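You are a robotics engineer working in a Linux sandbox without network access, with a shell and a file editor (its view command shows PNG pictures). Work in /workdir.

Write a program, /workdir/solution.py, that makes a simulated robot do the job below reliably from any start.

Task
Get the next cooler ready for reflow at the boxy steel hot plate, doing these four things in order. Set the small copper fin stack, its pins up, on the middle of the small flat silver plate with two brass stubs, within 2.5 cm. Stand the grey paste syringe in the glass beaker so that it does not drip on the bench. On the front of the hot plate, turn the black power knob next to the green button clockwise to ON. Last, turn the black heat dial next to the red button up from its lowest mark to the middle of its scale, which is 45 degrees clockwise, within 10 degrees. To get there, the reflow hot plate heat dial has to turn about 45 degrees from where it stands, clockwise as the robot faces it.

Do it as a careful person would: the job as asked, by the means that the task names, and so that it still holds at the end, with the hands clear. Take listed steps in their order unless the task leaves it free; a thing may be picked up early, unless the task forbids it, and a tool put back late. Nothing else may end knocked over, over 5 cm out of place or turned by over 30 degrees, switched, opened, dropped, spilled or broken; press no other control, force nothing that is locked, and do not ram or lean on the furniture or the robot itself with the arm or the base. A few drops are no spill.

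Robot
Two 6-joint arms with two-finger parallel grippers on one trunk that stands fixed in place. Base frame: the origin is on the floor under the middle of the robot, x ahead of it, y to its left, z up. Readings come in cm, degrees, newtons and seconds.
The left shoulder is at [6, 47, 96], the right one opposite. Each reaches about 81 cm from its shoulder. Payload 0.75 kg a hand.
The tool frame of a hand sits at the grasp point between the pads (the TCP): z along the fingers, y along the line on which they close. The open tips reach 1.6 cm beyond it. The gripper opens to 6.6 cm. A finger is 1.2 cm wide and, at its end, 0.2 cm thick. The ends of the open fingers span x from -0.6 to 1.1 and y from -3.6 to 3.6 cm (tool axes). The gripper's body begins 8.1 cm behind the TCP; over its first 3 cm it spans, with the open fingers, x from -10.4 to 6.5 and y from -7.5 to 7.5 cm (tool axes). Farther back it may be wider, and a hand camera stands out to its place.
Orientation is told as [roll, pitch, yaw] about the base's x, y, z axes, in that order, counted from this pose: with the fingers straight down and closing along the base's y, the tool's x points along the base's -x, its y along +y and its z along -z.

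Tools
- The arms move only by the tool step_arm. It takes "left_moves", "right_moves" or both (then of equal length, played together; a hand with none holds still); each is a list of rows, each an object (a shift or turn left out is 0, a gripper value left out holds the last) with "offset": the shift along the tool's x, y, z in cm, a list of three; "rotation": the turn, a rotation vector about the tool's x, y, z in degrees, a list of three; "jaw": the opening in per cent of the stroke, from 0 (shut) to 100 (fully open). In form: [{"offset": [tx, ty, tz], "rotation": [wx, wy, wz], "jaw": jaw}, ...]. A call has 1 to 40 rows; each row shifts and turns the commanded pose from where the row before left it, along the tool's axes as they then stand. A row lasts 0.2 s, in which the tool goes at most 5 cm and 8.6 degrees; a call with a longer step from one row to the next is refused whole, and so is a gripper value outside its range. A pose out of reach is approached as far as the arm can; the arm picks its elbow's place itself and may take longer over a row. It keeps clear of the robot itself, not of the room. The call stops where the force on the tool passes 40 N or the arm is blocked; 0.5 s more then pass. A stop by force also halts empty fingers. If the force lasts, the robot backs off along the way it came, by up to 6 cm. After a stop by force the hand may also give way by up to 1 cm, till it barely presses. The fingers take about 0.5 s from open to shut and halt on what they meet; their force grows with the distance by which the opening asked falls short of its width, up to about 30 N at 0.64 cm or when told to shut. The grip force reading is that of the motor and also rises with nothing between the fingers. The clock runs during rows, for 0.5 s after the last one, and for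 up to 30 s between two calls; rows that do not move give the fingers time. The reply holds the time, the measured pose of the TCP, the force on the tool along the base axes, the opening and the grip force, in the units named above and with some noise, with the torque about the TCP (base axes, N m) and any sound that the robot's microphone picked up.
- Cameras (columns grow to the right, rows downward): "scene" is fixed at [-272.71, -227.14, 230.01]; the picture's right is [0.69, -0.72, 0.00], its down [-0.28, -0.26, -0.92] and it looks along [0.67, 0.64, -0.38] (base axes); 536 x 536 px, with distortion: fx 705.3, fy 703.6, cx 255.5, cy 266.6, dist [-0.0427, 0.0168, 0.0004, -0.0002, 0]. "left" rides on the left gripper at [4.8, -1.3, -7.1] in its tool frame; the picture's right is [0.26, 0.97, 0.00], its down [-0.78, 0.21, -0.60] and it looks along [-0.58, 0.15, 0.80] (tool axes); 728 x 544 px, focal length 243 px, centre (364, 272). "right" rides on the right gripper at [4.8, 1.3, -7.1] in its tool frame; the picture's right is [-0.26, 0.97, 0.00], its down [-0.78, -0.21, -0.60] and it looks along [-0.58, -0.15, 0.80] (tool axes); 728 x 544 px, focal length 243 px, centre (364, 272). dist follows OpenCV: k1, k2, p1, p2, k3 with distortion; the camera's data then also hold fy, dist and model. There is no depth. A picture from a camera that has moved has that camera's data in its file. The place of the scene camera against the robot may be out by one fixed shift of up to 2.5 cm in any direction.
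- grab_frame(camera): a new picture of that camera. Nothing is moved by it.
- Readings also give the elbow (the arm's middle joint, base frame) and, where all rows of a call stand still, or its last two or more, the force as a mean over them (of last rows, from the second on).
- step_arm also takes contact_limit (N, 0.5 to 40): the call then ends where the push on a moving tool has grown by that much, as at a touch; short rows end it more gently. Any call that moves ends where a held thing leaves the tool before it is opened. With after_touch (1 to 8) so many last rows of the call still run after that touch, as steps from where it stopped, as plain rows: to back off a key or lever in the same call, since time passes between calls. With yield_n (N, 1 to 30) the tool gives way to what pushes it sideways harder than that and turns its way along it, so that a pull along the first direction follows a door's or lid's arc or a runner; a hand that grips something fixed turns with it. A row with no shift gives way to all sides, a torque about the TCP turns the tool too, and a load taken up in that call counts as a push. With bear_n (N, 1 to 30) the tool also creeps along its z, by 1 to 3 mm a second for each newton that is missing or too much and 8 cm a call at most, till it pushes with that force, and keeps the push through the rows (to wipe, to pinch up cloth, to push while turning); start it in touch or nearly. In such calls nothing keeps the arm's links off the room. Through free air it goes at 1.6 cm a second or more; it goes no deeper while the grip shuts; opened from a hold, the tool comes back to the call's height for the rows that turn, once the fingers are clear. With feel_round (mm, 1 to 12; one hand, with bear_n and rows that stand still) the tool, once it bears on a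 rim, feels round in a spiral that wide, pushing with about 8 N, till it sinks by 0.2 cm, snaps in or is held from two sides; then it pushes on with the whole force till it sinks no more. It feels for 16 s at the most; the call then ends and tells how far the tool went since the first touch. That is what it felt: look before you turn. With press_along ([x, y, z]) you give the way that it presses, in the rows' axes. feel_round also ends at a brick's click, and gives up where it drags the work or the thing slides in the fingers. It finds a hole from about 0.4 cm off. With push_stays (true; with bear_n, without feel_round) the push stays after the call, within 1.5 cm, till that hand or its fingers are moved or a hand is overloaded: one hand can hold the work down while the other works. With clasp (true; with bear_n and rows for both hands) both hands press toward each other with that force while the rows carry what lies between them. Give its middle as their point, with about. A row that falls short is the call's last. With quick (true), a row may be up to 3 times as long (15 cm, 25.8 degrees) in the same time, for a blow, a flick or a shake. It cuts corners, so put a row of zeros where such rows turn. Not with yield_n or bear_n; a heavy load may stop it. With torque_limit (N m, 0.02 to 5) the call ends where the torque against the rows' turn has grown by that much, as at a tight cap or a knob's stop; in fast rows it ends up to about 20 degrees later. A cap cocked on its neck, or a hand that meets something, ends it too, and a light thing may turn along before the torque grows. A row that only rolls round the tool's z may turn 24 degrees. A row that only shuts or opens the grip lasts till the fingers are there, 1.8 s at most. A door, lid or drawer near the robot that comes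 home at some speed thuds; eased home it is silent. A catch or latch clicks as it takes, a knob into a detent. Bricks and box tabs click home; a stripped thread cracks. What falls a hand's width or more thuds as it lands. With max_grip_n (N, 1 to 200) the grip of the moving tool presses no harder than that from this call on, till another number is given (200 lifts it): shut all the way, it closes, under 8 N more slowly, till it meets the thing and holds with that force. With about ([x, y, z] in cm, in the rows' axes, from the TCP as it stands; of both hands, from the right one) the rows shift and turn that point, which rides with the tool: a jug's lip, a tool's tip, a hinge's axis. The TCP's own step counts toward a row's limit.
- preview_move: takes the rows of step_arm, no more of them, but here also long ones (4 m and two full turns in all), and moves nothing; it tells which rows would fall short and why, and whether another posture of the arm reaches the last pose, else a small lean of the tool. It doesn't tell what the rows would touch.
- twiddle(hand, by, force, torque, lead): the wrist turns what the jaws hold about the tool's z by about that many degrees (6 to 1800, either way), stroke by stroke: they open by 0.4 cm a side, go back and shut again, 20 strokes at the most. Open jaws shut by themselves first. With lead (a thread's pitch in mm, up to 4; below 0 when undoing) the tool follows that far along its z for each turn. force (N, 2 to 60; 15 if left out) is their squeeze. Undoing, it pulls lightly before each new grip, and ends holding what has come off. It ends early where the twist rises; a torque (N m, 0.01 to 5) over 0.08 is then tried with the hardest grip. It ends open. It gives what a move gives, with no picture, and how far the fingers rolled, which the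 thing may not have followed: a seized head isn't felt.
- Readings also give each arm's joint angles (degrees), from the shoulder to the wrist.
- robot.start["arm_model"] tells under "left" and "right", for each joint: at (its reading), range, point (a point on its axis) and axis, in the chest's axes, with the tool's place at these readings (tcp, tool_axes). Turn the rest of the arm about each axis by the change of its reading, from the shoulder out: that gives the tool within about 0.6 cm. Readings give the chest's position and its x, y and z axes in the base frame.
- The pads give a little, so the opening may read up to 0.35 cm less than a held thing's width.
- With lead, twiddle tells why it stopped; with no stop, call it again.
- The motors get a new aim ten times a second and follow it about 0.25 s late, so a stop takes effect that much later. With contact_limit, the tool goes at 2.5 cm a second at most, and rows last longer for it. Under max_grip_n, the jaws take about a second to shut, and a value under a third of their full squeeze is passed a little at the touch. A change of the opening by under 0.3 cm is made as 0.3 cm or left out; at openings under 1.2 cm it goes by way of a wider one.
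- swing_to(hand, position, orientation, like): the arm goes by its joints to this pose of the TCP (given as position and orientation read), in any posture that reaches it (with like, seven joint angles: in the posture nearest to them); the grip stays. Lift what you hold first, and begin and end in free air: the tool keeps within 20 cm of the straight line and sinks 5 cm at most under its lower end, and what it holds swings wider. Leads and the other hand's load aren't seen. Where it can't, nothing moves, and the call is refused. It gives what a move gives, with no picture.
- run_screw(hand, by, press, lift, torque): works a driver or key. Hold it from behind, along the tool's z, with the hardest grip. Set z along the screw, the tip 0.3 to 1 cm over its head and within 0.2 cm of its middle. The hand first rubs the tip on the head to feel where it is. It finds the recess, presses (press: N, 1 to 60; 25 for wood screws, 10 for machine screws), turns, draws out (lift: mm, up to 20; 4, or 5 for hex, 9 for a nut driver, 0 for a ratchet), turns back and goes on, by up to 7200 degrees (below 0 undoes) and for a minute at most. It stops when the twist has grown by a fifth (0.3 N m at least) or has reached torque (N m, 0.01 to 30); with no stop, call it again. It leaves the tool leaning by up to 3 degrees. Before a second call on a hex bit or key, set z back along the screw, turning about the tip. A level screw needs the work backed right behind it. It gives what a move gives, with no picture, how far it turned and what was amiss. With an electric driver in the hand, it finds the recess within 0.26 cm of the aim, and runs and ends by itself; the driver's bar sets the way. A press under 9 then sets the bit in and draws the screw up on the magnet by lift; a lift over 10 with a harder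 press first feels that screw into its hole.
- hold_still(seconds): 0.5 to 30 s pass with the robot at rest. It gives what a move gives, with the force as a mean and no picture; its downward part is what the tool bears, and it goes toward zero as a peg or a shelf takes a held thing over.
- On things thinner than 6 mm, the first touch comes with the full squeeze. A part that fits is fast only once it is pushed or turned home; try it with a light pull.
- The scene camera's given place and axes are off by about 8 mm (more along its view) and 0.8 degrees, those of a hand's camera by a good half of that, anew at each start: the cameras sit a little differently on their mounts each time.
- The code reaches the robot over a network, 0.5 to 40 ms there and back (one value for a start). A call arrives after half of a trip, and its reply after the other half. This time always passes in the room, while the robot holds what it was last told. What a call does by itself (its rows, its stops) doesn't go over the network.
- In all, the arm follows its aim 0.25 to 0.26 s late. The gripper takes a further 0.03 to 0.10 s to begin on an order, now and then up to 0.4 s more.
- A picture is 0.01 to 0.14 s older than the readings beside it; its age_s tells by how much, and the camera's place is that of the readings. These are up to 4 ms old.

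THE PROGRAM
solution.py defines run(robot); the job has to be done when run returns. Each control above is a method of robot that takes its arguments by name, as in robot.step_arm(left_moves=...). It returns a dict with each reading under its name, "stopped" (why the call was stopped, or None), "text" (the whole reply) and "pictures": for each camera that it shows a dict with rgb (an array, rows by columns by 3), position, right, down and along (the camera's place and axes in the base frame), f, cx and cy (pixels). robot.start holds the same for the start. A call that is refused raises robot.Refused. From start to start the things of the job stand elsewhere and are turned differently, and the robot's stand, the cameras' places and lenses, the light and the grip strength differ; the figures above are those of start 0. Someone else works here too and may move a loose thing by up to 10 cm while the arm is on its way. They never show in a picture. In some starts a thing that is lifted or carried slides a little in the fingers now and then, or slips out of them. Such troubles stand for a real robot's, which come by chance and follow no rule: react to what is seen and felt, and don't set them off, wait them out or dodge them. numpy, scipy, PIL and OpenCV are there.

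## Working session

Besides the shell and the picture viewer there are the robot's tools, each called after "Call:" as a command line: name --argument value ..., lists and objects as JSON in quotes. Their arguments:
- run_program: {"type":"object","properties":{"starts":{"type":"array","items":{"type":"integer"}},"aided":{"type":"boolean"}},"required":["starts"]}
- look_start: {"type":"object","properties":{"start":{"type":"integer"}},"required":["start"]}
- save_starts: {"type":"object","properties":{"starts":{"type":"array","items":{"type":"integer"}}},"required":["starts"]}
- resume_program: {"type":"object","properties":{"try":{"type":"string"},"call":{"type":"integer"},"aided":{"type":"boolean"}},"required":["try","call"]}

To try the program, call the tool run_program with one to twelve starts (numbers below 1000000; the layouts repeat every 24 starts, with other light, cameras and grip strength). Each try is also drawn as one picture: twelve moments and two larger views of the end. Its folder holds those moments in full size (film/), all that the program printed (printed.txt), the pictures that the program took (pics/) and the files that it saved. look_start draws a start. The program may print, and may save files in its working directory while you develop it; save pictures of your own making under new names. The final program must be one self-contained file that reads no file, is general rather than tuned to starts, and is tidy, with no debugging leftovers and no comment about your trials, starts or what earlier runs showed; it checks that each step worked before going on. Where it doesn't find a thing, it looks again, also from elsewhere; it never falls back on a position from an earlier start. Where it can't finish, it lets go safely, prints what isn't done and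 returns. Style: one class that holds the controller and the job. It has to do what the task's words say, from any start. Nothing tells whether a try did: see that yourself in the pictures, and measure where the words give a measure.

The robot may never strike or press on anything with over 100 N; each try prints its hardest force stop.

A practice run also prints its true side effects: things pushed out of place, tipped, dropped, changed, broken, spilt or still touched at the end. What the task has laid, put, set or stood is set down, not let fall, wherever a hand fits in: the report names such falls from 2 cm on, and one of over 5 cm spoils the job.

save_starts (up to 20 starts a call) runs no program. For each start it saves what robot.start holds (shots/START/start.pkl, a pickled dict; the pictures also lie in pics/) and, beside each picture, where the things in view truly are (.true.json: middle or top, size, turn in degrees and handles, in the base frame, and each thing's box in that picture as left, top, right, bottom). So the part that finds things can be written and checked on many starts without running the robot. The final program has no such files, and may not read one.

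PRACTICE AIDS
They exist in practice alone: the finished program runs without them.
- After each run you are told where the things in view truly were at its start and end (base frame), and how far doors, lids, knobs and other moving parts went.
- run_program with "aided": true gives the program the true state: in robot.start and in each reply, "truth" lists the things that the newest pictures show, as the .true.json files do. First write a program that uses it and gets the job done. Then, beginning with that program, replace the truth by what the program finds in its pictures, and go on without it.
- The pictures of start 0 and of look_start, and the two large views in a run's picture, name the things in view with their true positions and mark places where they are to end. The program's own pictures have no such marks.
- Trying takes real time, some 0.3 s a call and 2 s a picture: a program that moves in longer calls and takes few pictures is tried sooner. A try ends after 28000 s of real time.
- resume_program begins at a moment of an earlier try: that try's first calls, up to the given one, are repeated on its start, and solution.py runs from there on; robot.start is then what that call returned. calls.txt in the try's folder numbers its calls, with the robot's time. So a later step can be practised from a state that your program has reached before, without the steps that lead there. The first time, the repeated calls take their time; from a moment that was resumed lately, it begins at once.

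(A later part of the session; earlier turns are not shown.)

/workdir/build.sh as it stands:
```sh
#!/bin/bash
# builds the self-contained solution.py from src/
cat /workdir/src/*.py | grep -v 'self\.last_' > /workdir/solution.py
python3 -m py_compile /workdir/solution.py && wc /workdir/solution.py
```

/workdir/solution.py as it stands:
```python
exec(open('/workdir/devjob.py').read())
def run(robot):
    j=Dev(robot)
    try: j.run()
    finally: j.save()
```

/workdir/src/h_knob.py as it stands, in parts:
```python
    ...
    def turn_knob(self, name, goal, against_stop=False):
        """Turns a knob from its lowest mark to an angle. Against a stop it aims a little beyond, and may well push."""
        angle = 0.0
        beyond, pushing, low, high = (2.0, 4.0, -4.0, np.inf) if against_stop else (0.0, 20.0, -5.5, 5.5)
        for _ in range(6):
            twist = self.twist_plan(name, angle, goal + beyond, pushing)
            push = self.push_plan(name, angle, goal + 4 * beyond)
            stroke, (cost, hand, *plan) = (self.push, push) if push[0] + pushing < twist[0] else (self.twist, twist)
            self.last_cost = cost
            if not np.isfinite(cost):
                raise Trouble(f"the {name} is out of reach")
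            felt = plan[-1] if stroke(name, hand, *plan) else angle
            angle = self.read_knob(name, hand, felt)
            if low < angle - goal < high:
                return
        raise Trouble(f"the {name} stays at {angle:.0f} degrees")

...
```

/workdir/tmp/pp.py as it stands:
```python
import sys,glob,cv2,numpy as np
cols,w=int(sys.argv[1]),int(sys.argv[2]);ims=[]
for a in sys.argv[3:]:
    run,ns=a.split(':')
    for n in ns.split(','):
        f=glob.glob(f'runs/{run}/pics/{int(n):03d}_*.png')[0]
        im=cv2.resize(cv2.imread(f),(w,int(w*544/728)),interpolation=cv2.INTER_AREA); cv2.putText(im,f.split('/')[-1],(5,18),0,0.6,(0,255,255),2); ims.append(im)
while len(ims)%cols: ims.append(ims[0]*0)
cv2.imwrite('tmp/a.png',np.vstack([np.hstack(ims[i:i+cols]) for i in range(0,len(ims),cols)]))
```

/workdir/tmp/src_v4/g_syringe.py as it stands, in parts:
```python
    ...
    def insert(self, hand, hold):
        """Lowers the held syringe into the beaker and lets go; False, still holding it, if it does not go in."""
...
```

Call:
run_program --starts '[153,33,49]' --aided true

```text
start 153: the program ran to its end; ended at 420 s after 220 calls; force stops 0; side effects: none; picture: runs/045_start153/film.png
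truly, at the start (base frame, cm): pasted fin stack middle [54.3, 9.9, 86.1], turned -179.0 degrees; dull cold plate middle [40.1, 20.4, 85.7], turned 157.0 degrees; paste syringe middle [37.3, 12.2, 85.9], turned 5.0 degrees; glass beaker middle [43.4, -9.5, 89.7], turned -94.0 degrees; reflow hot plate power switch middle [56.8, 14.8, 89.8], turned to 0.0 degrees (shut 0.0, open 90.0); reflow hot plate heat dial middle [56.8, -5.8, 91.0], turned to 0.0 degrees (shut 0.0, open 90.0); reflow hot plate stop button middle [57.3, 1.6, 89.8], slid to -0.0 (shut 0.0, open 0.4); contact thermometer middle [42.5, -26.5, 86.2], turned 70.0 degrees; reflow hot plate start button middle [57.3, 7.2, 89.8], slid to -0.0 (shut 0.0, open 0.4)
truly, at the end (base frame, cm): pasted fin stack middle [40.9, 20.0, 87.5], turned 171.0 degrees; dull cold plate middle [40.1, 20.4, 85.7], turned 157.0 degrees; paste syringe middle [43.3, -8.2, 90.8], turned -89.0 degrees; glass beaker middle [43.4, -9.2, 89.7], turned -93.0 degrees; reflow hot plate power switch middle [56.8, 14.8, 89.8], turned to 90.0 degrees (shut 0.0, open 90.0); reflow hot plate heat dial middle [56.8, -5.8, 91.0], turned to 47.1 degrees (shut 0.0, open 90.0); contact thermometer middle [42.5, -26.5, 86.2], turned 70.0 degrees; new filter cartridge middle [45.0, 62.0, 87.0], turned -87.0 degrees; fume extractor filter door middle [63.2, 59.5, 100.6], turned to 0.0 degrees (shut 0.0, open 110.0)
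truly, parts that move: reflow hot plate power switch turns from 0 (shut) to 90 (open) degrees: 0 at the start, 0 to 90 on the way, 90 at the end; reflow hot plate heat dial turns from 0 (shut) to 90 (open) degrees: 0 at the start, 0 to 47.1 on the way, 47.1 at the end; reflow hot plate stop button slides from 0 (shut) to 4 (open) mm: -0 at the start, -0 to -0 on the way, -0 at the end; reflow hot plate start button slides from 0 (shut) to 4 (open) mm: -0 at the start, -0 to -0 on the way, -0 at the end; fume extractor filter door turns from 0 (shut) to 110 (open) degrees: 0 at the start, 0 to 0 on the way, 0 at the end; soldering bench solder drawer slides from 0 (shut) to 384 (open) mm: 0 at the start, 0 to 0 on the way, 0 at the end
46 plan fin stack left 12 None 2.0
67 find cold plate 1 None true [-17.  15. 157.] 0.61
84 stack off by 0.1
88 plan syringe left 84 None 2.8
124 moved beaker [-14.5 -14.5   4.7] [-14.5 -14.2   4.7] hand P[-14.5 -12.9  12.1]
136 flange [-15.4 -12.   10.7] 0.67 true [-14.6 -13.2   5.8 -89.  104. ]
155 twist power knob left 28-92 cost 3.7 -> 90.0 True
175 twist heat dial left 9-9 cost 11.6 -> 6.0 True
195 twist heat dial left 15-15 cost 11.6 -> 10.5 True
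217 twist heat dial right 45-45 cost 8.1 -> 47.1 True
220 real 476 s, cpu 151, clock 420, 315 MB

start 33: the program ran to its end; ended at 368 s after 200 calls; force stops 0; side effects: none; picture: runs/045_start33/film.png
truly, at the start (base frame, cm): pasted fin stack middle [54.3, 9.9, 86.1], turned -179.0 degrees; dull cold plate middle [40.1, 20.4, 85.7], turned 157.0 degrees; paste syringe middle [37.3, 12.2, 85.9], turned 5.0 degrees; glass beaker middle [43.4, -9.5, 89.7], turned -94.0 degrees; reflow hot plate power switch middle [56.8, 14.8, 89.8], turned to 0.0 degrees (shut 0.0, open 90.0); reflow hot plate heat dial middle [56.8, -5.8, 91.0], turned to 0.0 degrees (shut 0.0, open 90.0); contact thermometer middle [42.5, -26.5, 86.2], turned 70.0 degrees; reflow hot plate start button middle [57.3, 7.2, 89.8], slid to -0.0 (shut 0.0, open 0.4); reflow hot plate stop button middle [57.3, 1.6, 89.8], slid to -0.0 (shut 0.0, open 0.4)
truly, at the end (base frame, cm): pasted fin stack middle [41.2, 19.9, 87.5], turned 172.0 degrees; dull cold plate middle [40.1, 20.4, 85.7], turned 157.0 degrees; paste syringe middle [43.5, -10.6, 90.7], turned 94.0 degrees; glass beaker middle [43.4, -9.5, 89.7], turned -93.0 degrees; reflow hot plate power switch middle [56.8, 14.8, 89.8], turned to 90.0 degrees (shut 0.0, open 90.0); reflow hot plate heat dial middle [56.8, -5.8, 91.0], turned to 46.1 degrees (shut 0.0, open 90.0); contact thermometer middle [42.5, -26.5, 86.2], turned 70.0 degrees; new filter cartridge middle [45.0, 62.0, 87.0], turned -87.0 degrees; fume extractor filter door middle [63.2, 59.5, 100.6], turned to 0.0 degrees (shut 0.0, open 110.0)
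truly, parts that move: reflow hot plate power switch turns from 0 (shut) to 90 (open) degrees: 0 at the start, 0 to 90 on the way, 90 at the end; reflow hot plate heat dial turns from 0 (shut) to 90 (open) degrees: 0 at the start, 0 to 46.2 on the way, 46.1 at the end; reflow hot plate start button slides from 0 (shut) to 4 (open) mm: -0 at the start, -0 to -0 on the way, -0 at the end; reflow hot plate stop button slides from 0 (shut) to 4 (open) mm: -0 at the start, -0 to -0 on the way, -0 at the end; fume extractor filter door turns from 0 (shut) to 110 (open) degrees: 0 at the start, 0 to 0 on the way, 0 at the end; soldering bench solder drawer slides from 0 (shut) to 384 (open) mm: 0 at the start, 0 to 0 on the way, 0 at the end
46 plan fin stack left 30 None 2.1
79 stack off by 0.3
83 plan syringe left 56 None 2.8
128 flange [-13.1 -16.9  10.7] 0.43 true [-14.4 -15.6   5.7  94.   73. ]
149 twist power knob left 28-92 cost 3.7 -> 90.0 True
171 twist heat dial left 9-9 cost 11.3 -> 8.2 True
197 twist heat dial right 45-45 cost 8.2 -> 46.1 True
200 real 408 s, cpu 117, clock 368, 306 MB

start 49: the program ran to its end; ended at 405 s after 224 calls; force stops 0; side effects: none; picture: runs/045_start49/film.png
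truly, at the start (base frame, cm): pasted fin stack middle [58.9, -9.0, 86.1], turned -33.0 degrees; dull cold plate middle [49.2, 14.0, 85.7], turned 54.0 degrees; paste syringe middle [45.2, -16.8, 85.9], turned 10.0 degrees; glass beaker middle [45.0, -23.9, 89.7], turned 90.0 degrees; force stand middle [-138.1, -17.8, 97.5], turned -90.0 degrees; reflow hot plate power switch middle [66.8, 4.8, 89.8], turned to 0.0 degrees (shut 0.0, open 90.0); reflow hot plate heat dial middle [66.8, -15.8, 91.0], turned to 0.0 degrees (shut 0.0, open 90.0); contact thermometer middle [52.5, -36.3, 86.2], turned 70.0 degrees
truly, at the end (base frame, cm): pasted fin stack middle [48.8, 13.3, 87.5], turned -126.0 degrees; dull cold plate middle [49.2, 14.0, 85.7], turned 54.0 degrees; paste syringe middle [44.7, -22.7, 90.7], turned -67.0 degrees; glass beaker middle [45.0, -23.9, 89.7], turned 90.0 degrees; force stand middle [-138.1, -17.8, 97.5], turned -90.0 degrees; reflow hot plate power switch middle [66.8, 4.8, 89.8], turned to 90.0 degrees (shut 0.0, open 90.0); reflow hot plate heat dial middle [66.8, -15.8, 91.0], turned to 46.0 degrees (shut 0.0, open 90.0); contact thermometer middle [52.5, -36.3, 86.2], turned 70.0 degrees; new filter cartridge middle [55.0, 52.0, 87.0], turned -87.0 degrees
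truly, parts that move: reflow hot plate power switch turns from 0 (shut) to 90 (open) degrees: 0 at the start, 0 to 90 on the way, 90 at the end; reflow hot plate heat dial turns from 0 (shut) to 90 (open) degrees: 0 at the start, 0 to 46 on the way, 46 at the end; reflow hot plate start button slides from 0 (shut) to 4 (open) mm: -0 at the start, -0 to -0 on the way, -0 at the end; reflow hot plate stop button slides from 0 (shut) to 4 (open) mm: -0 at the start, -0 to -0 on the way, -0 at the end; fume extractor filter door turns from 0 (shut) to 110 (open) degrees: 0 at the start, 0 to 0 on the way, 0 at the end; fume extractor power switch turns from 0 (shut) to 90 (open) degrees: 0 at the start, 0 to 0 on the way, 0 at the end; soldering bench solder drawer slides from 0 (shut) to 384 (open) mm: 0 at the start, 0 to 0 on the way, 0 at the end
46 drag right P[-8.5  8.5  0. ]
63 moved fin stack [-14.2   1.4   1.1] [-15.9   3.3   1.1] hand P[-16.3   3.6   4.1]
73 plan fin stack left 30 None 0.8
104 stack off by 0.1
108 plan syringe right 87 None 5.4
123 route 3 short 2.4
151 flange [-23.  -15.9  10.7] 0.50 true [-23.2 -17.7   5.7 -67.   74. ]
172 twist power knob left 18-37 cost 12.2 -> 36.1 True
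200 push power knob left 7-98 cost 5.3 -> 90.0 True
221 twist heat dial right 9-45 cost 2.0 -> 46.0 True
224 real 449 s, cpu 126, clock 405, 315 MB
```

```bash
cd /workdir && python3 - <<'E'
import sys;sys.path.insert(0,'/workdir'); from sub import *
sub('''        for _ in range(6):
            twist = self.twist_plan''','''        for _ in range(8):
            twist = self.twist_plan''')
E
./build.sh && awk 'length>120' solution.py | wc -l; grep -c "last_" solution.py; python3 -m pyflakes solution.py 2>&1 | head; cp solution.py tmp/final_v5.py; rm -rf tmp/src_v5; cp -r src tmp/src_v5
```

```text
 1594  9880 82867 /workdir/solution.py
0
0
python3.13: No module named pyflakes
```

Call:
run_program --starts '[160,161,162,163,164,165,166,167]'

```text
start 160: the program ran to its end; ended at 334 s after 197 calls; force stops 0; side effects: none; picture: runs/046_start160/film.png
truly, at the start (base frame, cm): pasted fin stack middle [48.9, -1.7, 86.1], turned 134.0 degrees; dull cold plate middle [42.8, 12.0, 85.7], turned -147.0 degrees; paste syringe middle [33.3, -6.0, 85.9], turned -174.0 degrees; glass beaker middle [33.6, -19.5, 89.7], turned 112.0 degrees; reflow hot plate power switch middle [56.8, 4.8, 89.8], turned to 0.0 degrees (shut 0.0, open 90.0); reflow hot plate heat dial middle [56.8, -15.8, 91.0], turned to 0.0 degrees (shut 0.0, open 90.0); reflow hot plate stop button middle [57.3, -8.4, 89.8], slid to -0.0 (shut 0.0, open 0.4); reflow hot plate start button middle [57.3, -2.8, 89.8], slid to -0.0 (shut 0.0, open 0.4); contact thermometer middle [46.8, -28.6, 86.2], turned 70.0 degrees
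truly, at the end (base frame, cm): pasted fin stack middle [43.9, 12.3, 87.5], turned -147.0 degrees; dull cold plate middle [42.9, 12.0, 85.7], turned -147.0 degrees; paste syringe middle [34.2, -20.0, 90.7], turned 136.0 degrees; glass beaker middle [33.6, -19.5, 89.7], turned 112.0 degrees; reflow hot plate power switch middle [56.8, 4.8, 89.8], turned to 90.0 degrees (shut 0.0, open 90.0); reflow hot plate heat dial middle [56.8, -15.8, 91.0], turned to 44.8 degrees (shut 0.0, open 90.0); new filter cartridge middle [45.0, 52.0, 87.0], turned -87.0 degrees; contact thermometer middle [46.8, -28.6, 86.2], turned 70.0 degrees; fume extractor filter door middle [63.2, 49.5, 100.6], turned to 0.0 degrees (shut 0.0, open 110.0); fume extractor power switch middle [62.8, 56.0, 91.0], turned to 0.0 degrees (shut 0.0, open 90.0)
truly, parts that move: reflow hot plate power switch turns from 0 (shut) to 90 (open) degrees: 0 at the start, 0 to 90 on the way, 90 at the end; reflow hot plate heat dial turns from 0 (shut) to 90 (open) degrees: 0 at the start, 0 to 44.8 on the way, 44.8 at the end; reflow hot plate stop button slides from 0 (shut) to 4 (open) mm: -0 at the start, -0 to -0 on the way, -0 at the end; reflow hot plate start button slides from 0 (shut) to 4 (open) mm: -0 at the start, -0 to -0 on the way, -0 at the end; fume extractor filter door turns from 0 (shut) to 110 (open) degrees: 0 at the start, 0 to 0 on the way, 0 at the end; fume extractor power switch turns from 0 (shut) to 90 (open) degrees: 0 at the start, 0 to 0 on the way, 0 at the end; soldering bench solder drawer slides from 0 (shut) to 384 (open) mm: 0 at the start, 0 to 0 on the way, 0 at the end

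start 161: the program ran to its end; ended at 354 s after 216 calls; force stops 0; side effects: none; picture: runs/046_start161/film.png
truly, at the start (base frame, cm): pasted fin stack middle [54.5, -17.6, 86.1], turned 162.0 degrees; dull cold plate middle [46.9, 8.5, 85.7], turned 173.0 degrees; paste syringe middle [36.4, -18.6, 85.9], turned 49.0 degrees; glass beaker middle [40.0, -30.8, 89.7], turned 90.0 degrees; force stand middle [-143.1, -22.8, 97.5], turned -90.0 degrees; reflow hot plate power switch middle [61.8, -0.2, 89.8], turned to 0.0 degrees (shut 0.0, open 90.0); reflow hot plate heat dial middle [61.8, -20.8, 91.0], turned to 0.0 degrees (shut 0.0, open 90.0); new filter cartridge middle [50.0, 47.0, 87.0], turned -87.0 degrees; fume extractor filter door middle [68.2, 44.5, 100.6], turned to 0.0 degrees (shut 0.0, open 110.0); contact thermometer middle [47.5, -43.2, 86.2], turned 70.0 degrees; reflow hot plate stop button middle [62.4, -13.4, 89.8], slid to -0.0 (shut 0.0, open 0.4)
truly, at the end (base frame, cm): pasted fin stack middle [47.4, 8.4, 87.5], turned -143.0 degrees; dull cold plate middle [46.9, 8.5, 85.7], turned 173.0 degrees; paste syringe middle [40.7, -31.3, 90.7], turned 129.0 degrees; glass beaker middle [40.0, -30.8, 89.7], turned 90.0 degrees; force stand middle [-143.1, -22.8, 97.5], turned -90.0 degrees; reflow hot plate power switch middle [61.8, -0.2, 89.8], turned to 90.0 degrees (shut 0.0, open 90.0); reflow hot plate heat dial middle [61.8, -20.8, 91.0], turned to 44.7 degrees (shut 0.0, open 90.0); contact thermometer middle [47.5, -43.2, 86.2], turned 70.0 degrees; new filter cartridge middle [50.0, 47.0, 87.0], turned -87.0 degrees; fume extractor filter door middle [68.2, 44.5, 100.6], turned to 0.0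 degrees (shut 0.0, open 110.0)
truly, parts that move: reflow hot plate power switch turns from 0 (shut) to 90 (open) degrees: 0 at the start, 0 to 90 on the way, 90 at the end; reflow hot plate heat dial turns from 0 (shut) to 90 (open) degrees: 0 at the start, 0 to 44.7 on the way, 44.7 at the end; fume extractor filter door turns from 0 (shut) to 110 (open) degrees: 0 at the start, 0 to 0 on the way, 0 at the end; reflow hot plate stop button slides from 0 (shut) to 4 (open) mm: -0 at the start, -0 to -0 on the way, -0 at the end; reflow hot plate start button slides from 0 (shut) to 4 (open) mm: -0 at the start, -0 to -0 on the way, -0 at the end; soldering bench solder drawer slides from 0 (shut) to 384 (open) mm: 0 at the start, 0 to 0 on the way, 0 at the end; soldering bench fins drawer slides from 0 (shut) to 384 (open) mm: 0 at the start, 0 to 0 on the way, 0 at the end
The fin stack has slipped from the right hand.

start 162: the program ran to its end; ended at 495 s after 267 calls; force stops 0; side effects: none; picture: runs/046_start162/film.png
truly, at the start (base frame, cm): pasted fin stack middle [54.2, 1.7, 86.1], turned -69.0 degrees; dull cold plate middle [39.2, 8.9, 85.7], turned 19.0 degrees; paste syringe middle [43.7, -5.6, 85.9], turned 139.0 degrees; glass beaker middle [34.0, -25.6, 89.7], turned 103.0 degrees; force stand middle [-148.1, -17.8, 97.5], turned -90.0 degrees; reflow hot plate power switch middle [56.8, 4.8, 89.8], turned to 0.0 degrees (shut 0.0, open 90.0); reflow hot plate heat dial middle [56.8, -15.8, 91.0], turned to 0.0 degrees (shut 0.0, open 90.0); contact thermometer middle [50.1, -28.6, 86.2], turned 70.0 degrees; reflow hot plate stop button middle [57.3, -8.4, 89.8], slid to -0.0 (shut 0.0, open 0.4)
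truly, at the end (base frame, cm): pasted fin stack middle [38.6, 8.3, 87.5], turned 17.0 degrees; dull cold plate middle [39.2, 8.9, 85.7], turned 19.0 degrees; paste syringe middle [33.7, -25.1, 90.7], turned 84.0 degrees; glass beaker middle [34.0, -25.6, 89.7], turned 103.0 degrees; force stand middle [-148.1, -17.8, 97.5], turned -90.0 degrees; reflow hot plate power switch middle [56.8, 4.8, 89.8], turned to 90.0 degrees (shut 0.0, open 90.0); reflow hot plate heat dial middle [56.8, -15.8, 91.0], turned to 45.4 degrees (shut 0.0, open 90.0); new filter cartridge middle [45.0, 52.0, 87.0], turned -87.0 degrees; contact thermometer middle [50.1, -28.6, 86.2], turned 70.0 degrees; fume extractor filter door middle [63.2, 49.5, 100.6], turned to 0.0 degrees (shut 0.0, open 110.0)
truly, parts that move: reflow hot plate power switch turns from 0 (shut) to 90 (open) degrees: 0 at the start, 0 to 90 on the way, 90 at the end; reflow hot plate heat dial turns from 0 (shut) to 90 (open) degrees: 0 at the start, 0 to 45.4 on the way, 45.4 at the end; reflow hot plate stop button slides from 0 (shut) to 4 (open) mm: -0 at the start, -0 to -0 on the way, -0 at the end; fume extractor filter door turns from 0 (shut) to 110 (open) degrees: 0 at the start, 0 to 0 on the way, 0 at the end; fume extractor power switch turns from 0 (shut) to 90 (open) degrees: 0 at the start, 0 to 0 on the way, 0 at the end; reflow hot plate start button slides from 0 (shut) to 4 (open) mm: -0 at the start, -0 to -0 on the way, -0 at the end; soldering bench solder drawer slides from 0 (shut) to 384 (open) mm: 0 at the start, 0 to 0 on the way, 0 at the end
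The fin stack has slipped from the left hand.
The fin stack has slipped from the left hand.

start 163: the program ran to its end; ended at 428 s after 230 calls; force stops 0; side effects: none; picture: runs/046_start163/film.png
truly, at the start (base frame, cm): pasted fin stack middle [57.3, -6.3, 86.1], turned 71.0 degrees; dull cold plate middle [46.6, 11.1, 85.7], turned -77.0 degrees; paste syringe middle [45.5, -7.6, 85.9], turned -147.0 degrees; glass beaker middle [42.0, -21.8, 89.7], turned 156.0 degrees; force stand middle [-143.1, -17.8, 97.5], turned -90.0 degrees; reflow hot plate power switch middle [61.8, 4.8, 89.8], turned to 0.0 degrees (shut 0.0, open 90.0); reflow hot plate heat dial middle [61.8, -15.8, 91.0], turned to 0.0 degrees (shut 0.0, open 90.0); reflow hot plate start button middle [62.4, -2.7, 89.8], slid to -0.0 (shut 0.0, open 0.4); reflow hot plate stop button middle [62.4, -8.4, 89.8], slid to -0.0 (shut 0.0, open 0.4); contact thermometer middle [55.9, -28.6, 86.2], turned 70.0 degrees
truly, at the end (base frame, cm): pasted fin stack middle [46.5, 11.7, 87.5], turned -77.0 degrees; dull cold plate middle [46.6, 11.1, 85.7], turned -77.0 degrees; paste syringe middle [42.0, -22.5, 90.7], turned 127.0 degrees; glass beaker middle [42.0, -21.8, 89.7], turned 156.0 degrees; force stand middle [-143.1, -17.8, 97.5], turned -90.0 degrees; reflow hot plate power switch middle [61.8, 4.8, 89.8], turned to 90.0 degrees (shut 0.0, open 90.0); new filter cartridge middle [50.0, 52.0, 87.0], turned -87.0 degrees; contact thermometer middle [55.9, -28.6, 86.2], turned 70.0 degrees; fume extractor filter door middle [68.2, 49.5, 100.6], turned to 0.0 degrees (shut 0.0, open 110.0)
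truly, parts that move: reflow hot plate power switch turns from 0 (shut) to 90 (open) degrees: 0 at the start, 0 to 90 on the way, 90 at the end; reflow hot plate heat dial turns from 0 (shut) to 90 (open) degrees: 0 at the start, 0 to 44.9 on the way, 44.9 at the end; reflow hot plate start button slides from 0 (shut) to 4 (open) mm: -0 at the start, -0 to -0 on the way, -0 at the end; reflow hot plate stop button slides from 0 (shut) to 4 (open) mm: -0 at the start, -0 to -0 on the way, -0 at the end; fume extractor filter door turns from 0 (shut) to 110 (open) degrees: 0 at the start, 0 to 0 on the way, 0 at the end; soldering bench solder drawer slides from 0 (shut) to 384 (open) mm: 0 at the start, 0 to 0 on the way, 0 at the end; soldering bench fins drawer slides from 0 (shut) to 384 (open) mm: 0 at the start, 0 to 0 on the way, 0 at the end

start 164: the program ran to its end; ended at 352 s after 208 calls; force stops 0; side effects: none; picture: runs/046_start164/film.png
truly, at the start (base frame, cm): pasted fin stack middle [55.8, -3.5, 86.1], turned 108.0 degrees; dull cold plate middle [53.4, 12.0, 85.7], turned 129.0 degrees; paste syringe middle [41.4, 4.5, 85.9], turned -47.0 degrees; glass beaker middle [42.0, -13.7, 89.7], turned 81.0 degrees; reflow hot plate power switch middle [61.8, 9.8, 89.8], turned to 0.0 degrees (shut 0.0, open 90.0); reflow hot plate heat dial middle [61.8, -10.8, 91.0], turned to 0.0 degrees (shut 0.0, open 90.0); reflow hot plate start button middle [62.3, 2.2, 89.8], slid to -0.0 (shut 0.0, open 0.4); reflow hot plate stop button middle [62.3, -3.4, 89.8], slid to -0.0 (shut 0.0, open 0.4); contact thermometer middle [47.5, -33.7, 86.2], turned 70.0 degrees
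truly, at the end (base frame, cm): pasted fin stack middle [53.8, 11.2, 87.5], turned 114.0 degrees; dull cold plate middle [53.4, 12.0, 85.7], turned 129.0 degrees; paste syringe middle [42.8, -14.5, 90.7], turned 104.0 degrees; glass beaker middle [42.0, -13.7, 89.7], turned 80.0 degrees; reflow hot plate power switch middle [61.8, 9.8, 89.8], turned to 90.0 degrees (shut 0.0, open 90.0); reflow hot plate heat dial middle [61.8, -10.8, 91.0], turned to 44.5 degrees (shut 0.0, open 90.0); contact thermometer middle [47.5, -33.7, 86.2], turned 70.0 degrees; new filter cartridge middle [50.0, 57.0, 87.0], turned -87.0 degrees; fume extractor filter door middle [68.2, 54.5, 100.6], turned to 0.0 degrees (shut 0.0, open 110.0)
truly, parts that move: reflow hot plate power switch turns from 0 (shut) to 90 (open) degrees: 0 at the start, 0 to 90 on the way, 90 at the end; reflow hot plate heat dial turns from 0 (shut) to 90 (open) degrees: 0 at the start, 0 to 44.5 on the way, 44.5 at the end; reflow hot plate start button slides from 0 (shut) to 4 (open) mm: -0 at the start, -0 to -0 on the way, -0 at the end; reflow hot plate stop button slides from 0 (shut) to 4 (open) mm: -0 at the start, -0 to -0 on the way, -0 at the end; fume extractor filter door turns from 0 (shut) to 110 (open) degrees: 0 at the start, 0 to 0 on the way, 0 at the end; soldering bench solder drawer slides from 0 (shut) to 384 (open) mm: 0 at the start, 0 to 0 on the way, 0 at the end

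start 165: the program ran to its end; ended at 413 s after 225 calls; force stops 0; side effects: none; picture: runs/046_start165/film.png
truly, at the start (base frame, cm): pasted fin stack middle [57.2, -7.8, 86.1], turned 151.0 degrees; dull cold plate middle [46.2, 10.1, 85.7], turned 151.0 degrees; paste syringe middle [38.5, -16.6, 85.9], turned 144.0 degrees; glass beaker middle [52.2, -22.1, 89.7], turned -168.0 degrees; force stand middle [-143.1, -22.8, 97.5], turned -90.0 degrees; reflow hot plate power switch middle [61.8, -0.2, 89.8], turned to 0.0 degrees (shut 0.0, open 90.0); reflow hot plate heat dial middle [61.8, -20.8, 91.0], turned to 0.0 degrees (shut 0.0, open 90.0); reflow hot plate stop button middle [62.3, -13.4, 89.8], slid to -0.0 (shut 0.0, open 0.4); contact thermometer middle [47.5, -40.1, 86.2], turned 70.0 degrees; reflow hot plate start button middle [62.3, -7.8, 89.8], slid to -0.0 (shut 0.0, open 0.4)
truly, at the end (base frame, cm): pasted fin stack middle [46.9, 9.7, 87.5], turned 167.0 degrees; dull cold plate middle [46.2, 10.1, 85.7], turned 151.0 degrees; paste syringe middle [52.6, -22.8, 90.7], turned 135.0 degrees; glass beaker middle [52.2, -22.1, 89.7], turned -168.0 degrees; force stand middle [-143.1, -22.8, 97.5], turned -90.0 degrees; reflow hot plate power switch middle [61.8, -0.2, 89.8], turned to 90.0 degrees (shut 0.0, open 90.0); reflow hot plate heat dial middle [61.8, -20.8, 91.0], turned to 46.0 degrees (shut 0.0, open 90.0); contact thermometer middle [47.5, -40.1, 86.2], turned 70.0 degrees; new filter cartridge middle [50.0, 47.0, 87.0], turned -87.0 degrees; fume extractor filter door middle [68.2, 44.5, 100.6], turned to 0.0 degrees (shut 0.0, open 110.0)
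truly, parts that move: reflow hot plate power switch turns from 0 (shut) to 90 (open) degrees: 0 at the start, 0 to 90 on the way, 90 at the end; reflow hot plate heat dial turns from 0 (shut) to 90 (open) degrees: 0 at the start, 0 to 46 on the way, 46 at the end; reflow hot plate stop button slides from 0 (shut) to 4 (open) mm: -0 at the start, -0 to -0 on the way, -0 at the end; reflow hot plate start button slides from 0 (shut) to 4 (open) mm: -0 at the start, -0 to -0 on the way, -0 at the end; fume extractor filter door turns from 0 (shut) to 110 (open) degrees: 0 at the start, 0 to 0 on the way, 0 at the end; fume extractor power switch turns from 0 (shut) to 90 (open) degrees: 0 at the start, 0 to 0 on the way, 0 at the end; soldering bench solder drawer slides from 0 (shut) to 384 (open) mm: 0 at the start, 0 to 0 on the way, 0 at the end

start 166: the program ran to its end; ended at 417 s after 225 calls; force stops 1, the hardest at 40 N; side effects: none; picture: runs/046_start166/film.png
truly, at the start (base frame, cm): pasted fin stack middle [55.8, 14.8, 86.1], turned 174.0 degrees; dull cold plate middle [47.5, 28.7, 85.7], turned 74.0 degrees; paste syringe middle [38.6, 11.2, 85.9], turned 84.0 degrees; glass beaker middle [37.4, -11.9, 89.7], turned -171.0 degrees; force stand middle [-143.1, -2.8, 97.5], turned -90.0 degrees; reflow hot plate power switch middle [61.8, 19.8, 89.8], turned to 0.0 degrees (shut 0.0, open 90.0); reflow hot plate heat dial middle [61.8, -0.8, 91.0], turned to 0.0 degrees (shut 0.0, open 90.0); reflow hot plate start button middle [62.3, 12.2, 89.8], slid to -0.0 (shut 0.0, open 0.4); reflow hot plate stop button middle [62.3, 6.6, 89.8], slid to -0.0 (shut 0.0, open 0.4)
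truly, at the end (base frame, cm): pasted fin stack middle [47.1, 28.1, 87.5], turned 75.0 degrees; dull cold plate middle [47.5, 28.7, 85.7], turned 74.0 degrees; paste syringe middle [37.0, -12.6, 90.7], turned 75.0 degrees; glass beaker middle [37.4, -11.7, 89.7], turned -170.0 degrees; force stand middle [-143.1, -2.8, 97.5], turned -90.0 degrees; reflow hot plate power switch middle [61.8, 19.8, 89.8], turned to 89.3 degrees (shut 0.0, open 90.0); reflow hot plate heat dial middle [61.8, -0.8, 91.0], turned to 47.5 degrees (shut 0.0, open 90.0); new filter cartridge middle [50.0, 67.0, 87.0], turned -87.0 degrees
truly, parts that move: reflow hot plate power switch turns from 0 (shut) to 90 (open) degrees: 0 at the start, 0 to 89.3 on the way, 89.3 at the end; reflow hot plate heat dial turns from 0 (shut) to 90 (open) degrees: 0 at the start, 0 to 47.5 on the way, 47.5 at the end; reflow hot plate start button slides from 0 (shut) to 4 (open) mm: -0 at the start, -0 to -0 on the way, -0 at the end; reflow hot plate stop button slides from 0 (shut) to 4 (open) mm: -0 at the start, -0 to -0 on the way, -0 at the end; fume extractor filter door turns from 0 (shut) to 110 (open) degrees: 0 at the start, 0 to 0 on the way, 0 at the end; soldering bench solder drawer slides from 0 (shut) to 384 (open) mm: 0 at the start, 0 to 0 on the way, 0 at the end
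The syringe has slipped from the left hand.
At 401 s a move was stopped in row 1 (left hand): the force on the tool passed its limit at 40 N (the readings are from after the stop); the commanded pose is now the measured one.

start 167: the program ran to its end; ended at 369 s after 206 calls; force stops 0; side effects: none; picture: runs/046_start167/film.png
truly, at the start (base frame, cm): pasted fin stack middle [50.1, -5.8, 86.1], turned 43.0 degrees; dull cold plate middle [55.1, 17.3, 85.7], turned -27.0 degrees; paste syringe middle [36.8, -2.9, 85.9], turned 36.0 degrees; glass beaker middle [40.0, -17.6, 89.7], turned 90.0 degrees; force stand middle [-143.1, -12.8, 97.5], turned -90.0 degrees; reflow hot plate power switch middle [61.8, 9.8, 89.8], turned to 0.0 degrees (shut 0.0, open 90.0); reflow hot plate heat dial middle [61.8, -10.8, 91.0], turned to 0.0 degrees (shut 0.0, open 90.0); contact thermometer middle [47.5, -30.0, 86.2], turned 70.0 degrees; reflow hot plate stop button middle [62.3, -3.4, 89.8], slid to -0.0 (shut 0.0, open 0.4)
truly, at the end (base frame, cm): pasted fin stack middle [54.4, 17.4, 87.5], turned -13.0 degrees; dull cold plate middle [55.1, 17.3, 85.7], turned -27.0 degrees; paste syringe middle [39.8, -16.5, 90.7], turned -63.0 degrees; glass beaker middle [40.0, -17.6, 89.7], turned 90.0 degrees; force stand middle [-143.1, -12.8, 97.5], turned -90.0 degrees; reflow hot plate power switch middle [61.8, 9.8, 89.8], turned to 90.0 degrees (shut 0.0, open 90.0); reflow hot plate heat dial middle [61.8, -10.8, 91.0], turned to 44.9 degrees (shut 0.0, open 90.0); contact thermometer middle [47.5, -30.0, 86.2], turned 70.0 degrees; new filter cartridge middle [50.0, 57.0, 87.0], turned -87.0 degrees; fume extractor filter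 door middle [68.2, 54.5, 100.6], turned to 0.0 degrees (shut 0.0, open 110.0)
truly, parts that move: reflow hot plate power switch turns from 0 (shut) to 90 (open) degrees: 0 at the start, 0 to 90 on the way, 90 at the end; reflow hot plate heat dial turns from 0 (shut) to 90 (open) degrees: 0 at the start, 0 to 44.9 on the way, 44.9 at the end; reflow hot plate stop button slides from 0 (shut) to 4 (open) mm: -0 at the start, -0 to -0 on the way, -0 at the end; fume extractor filter door turns from 0 (shut) to 110 (open) degrees: 0 at the start, 0 to 0 on the way, 0 at the end; reflow hot plate start button slides from 0 (shut) to 4 (open) mm: -0 at the start, -0 to -0 on the way, -0 at the end; soldering bench solder drawer slides from 0 (shut) to 384 (open) mm: 0 at the start, 0 to 0 on the way, 0 at the end
```

```bash
cd /workdir && ls runs/046_start166/pics/*.png | sed 's/.*\///; s/.png//' | tr '\n' ' '; n=$(ls runs/046_start166/pics/*.png | sed 's/.*\///; s/_.*//' | awk '$1>85' | head -16 | tr '\n' ',' | sed 's/,$//'); python3 tmp/pp.py 4 380 046_start166:$n
```

```text
000_left 000_right 000_scene 006_left 009_left 013_left 017_left 020_left 024_left 030_right 033_right 037_right 040_right 044_right 048_right 053_left 057_left 061_left 083_left 098_left 103_right 108_left 137_right 142_left 147_right 150_right 155_left 158_left 162_left 179_left 184_left 187_left 206_right 210_right 215_left 235_left 238_left 258_left 
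```

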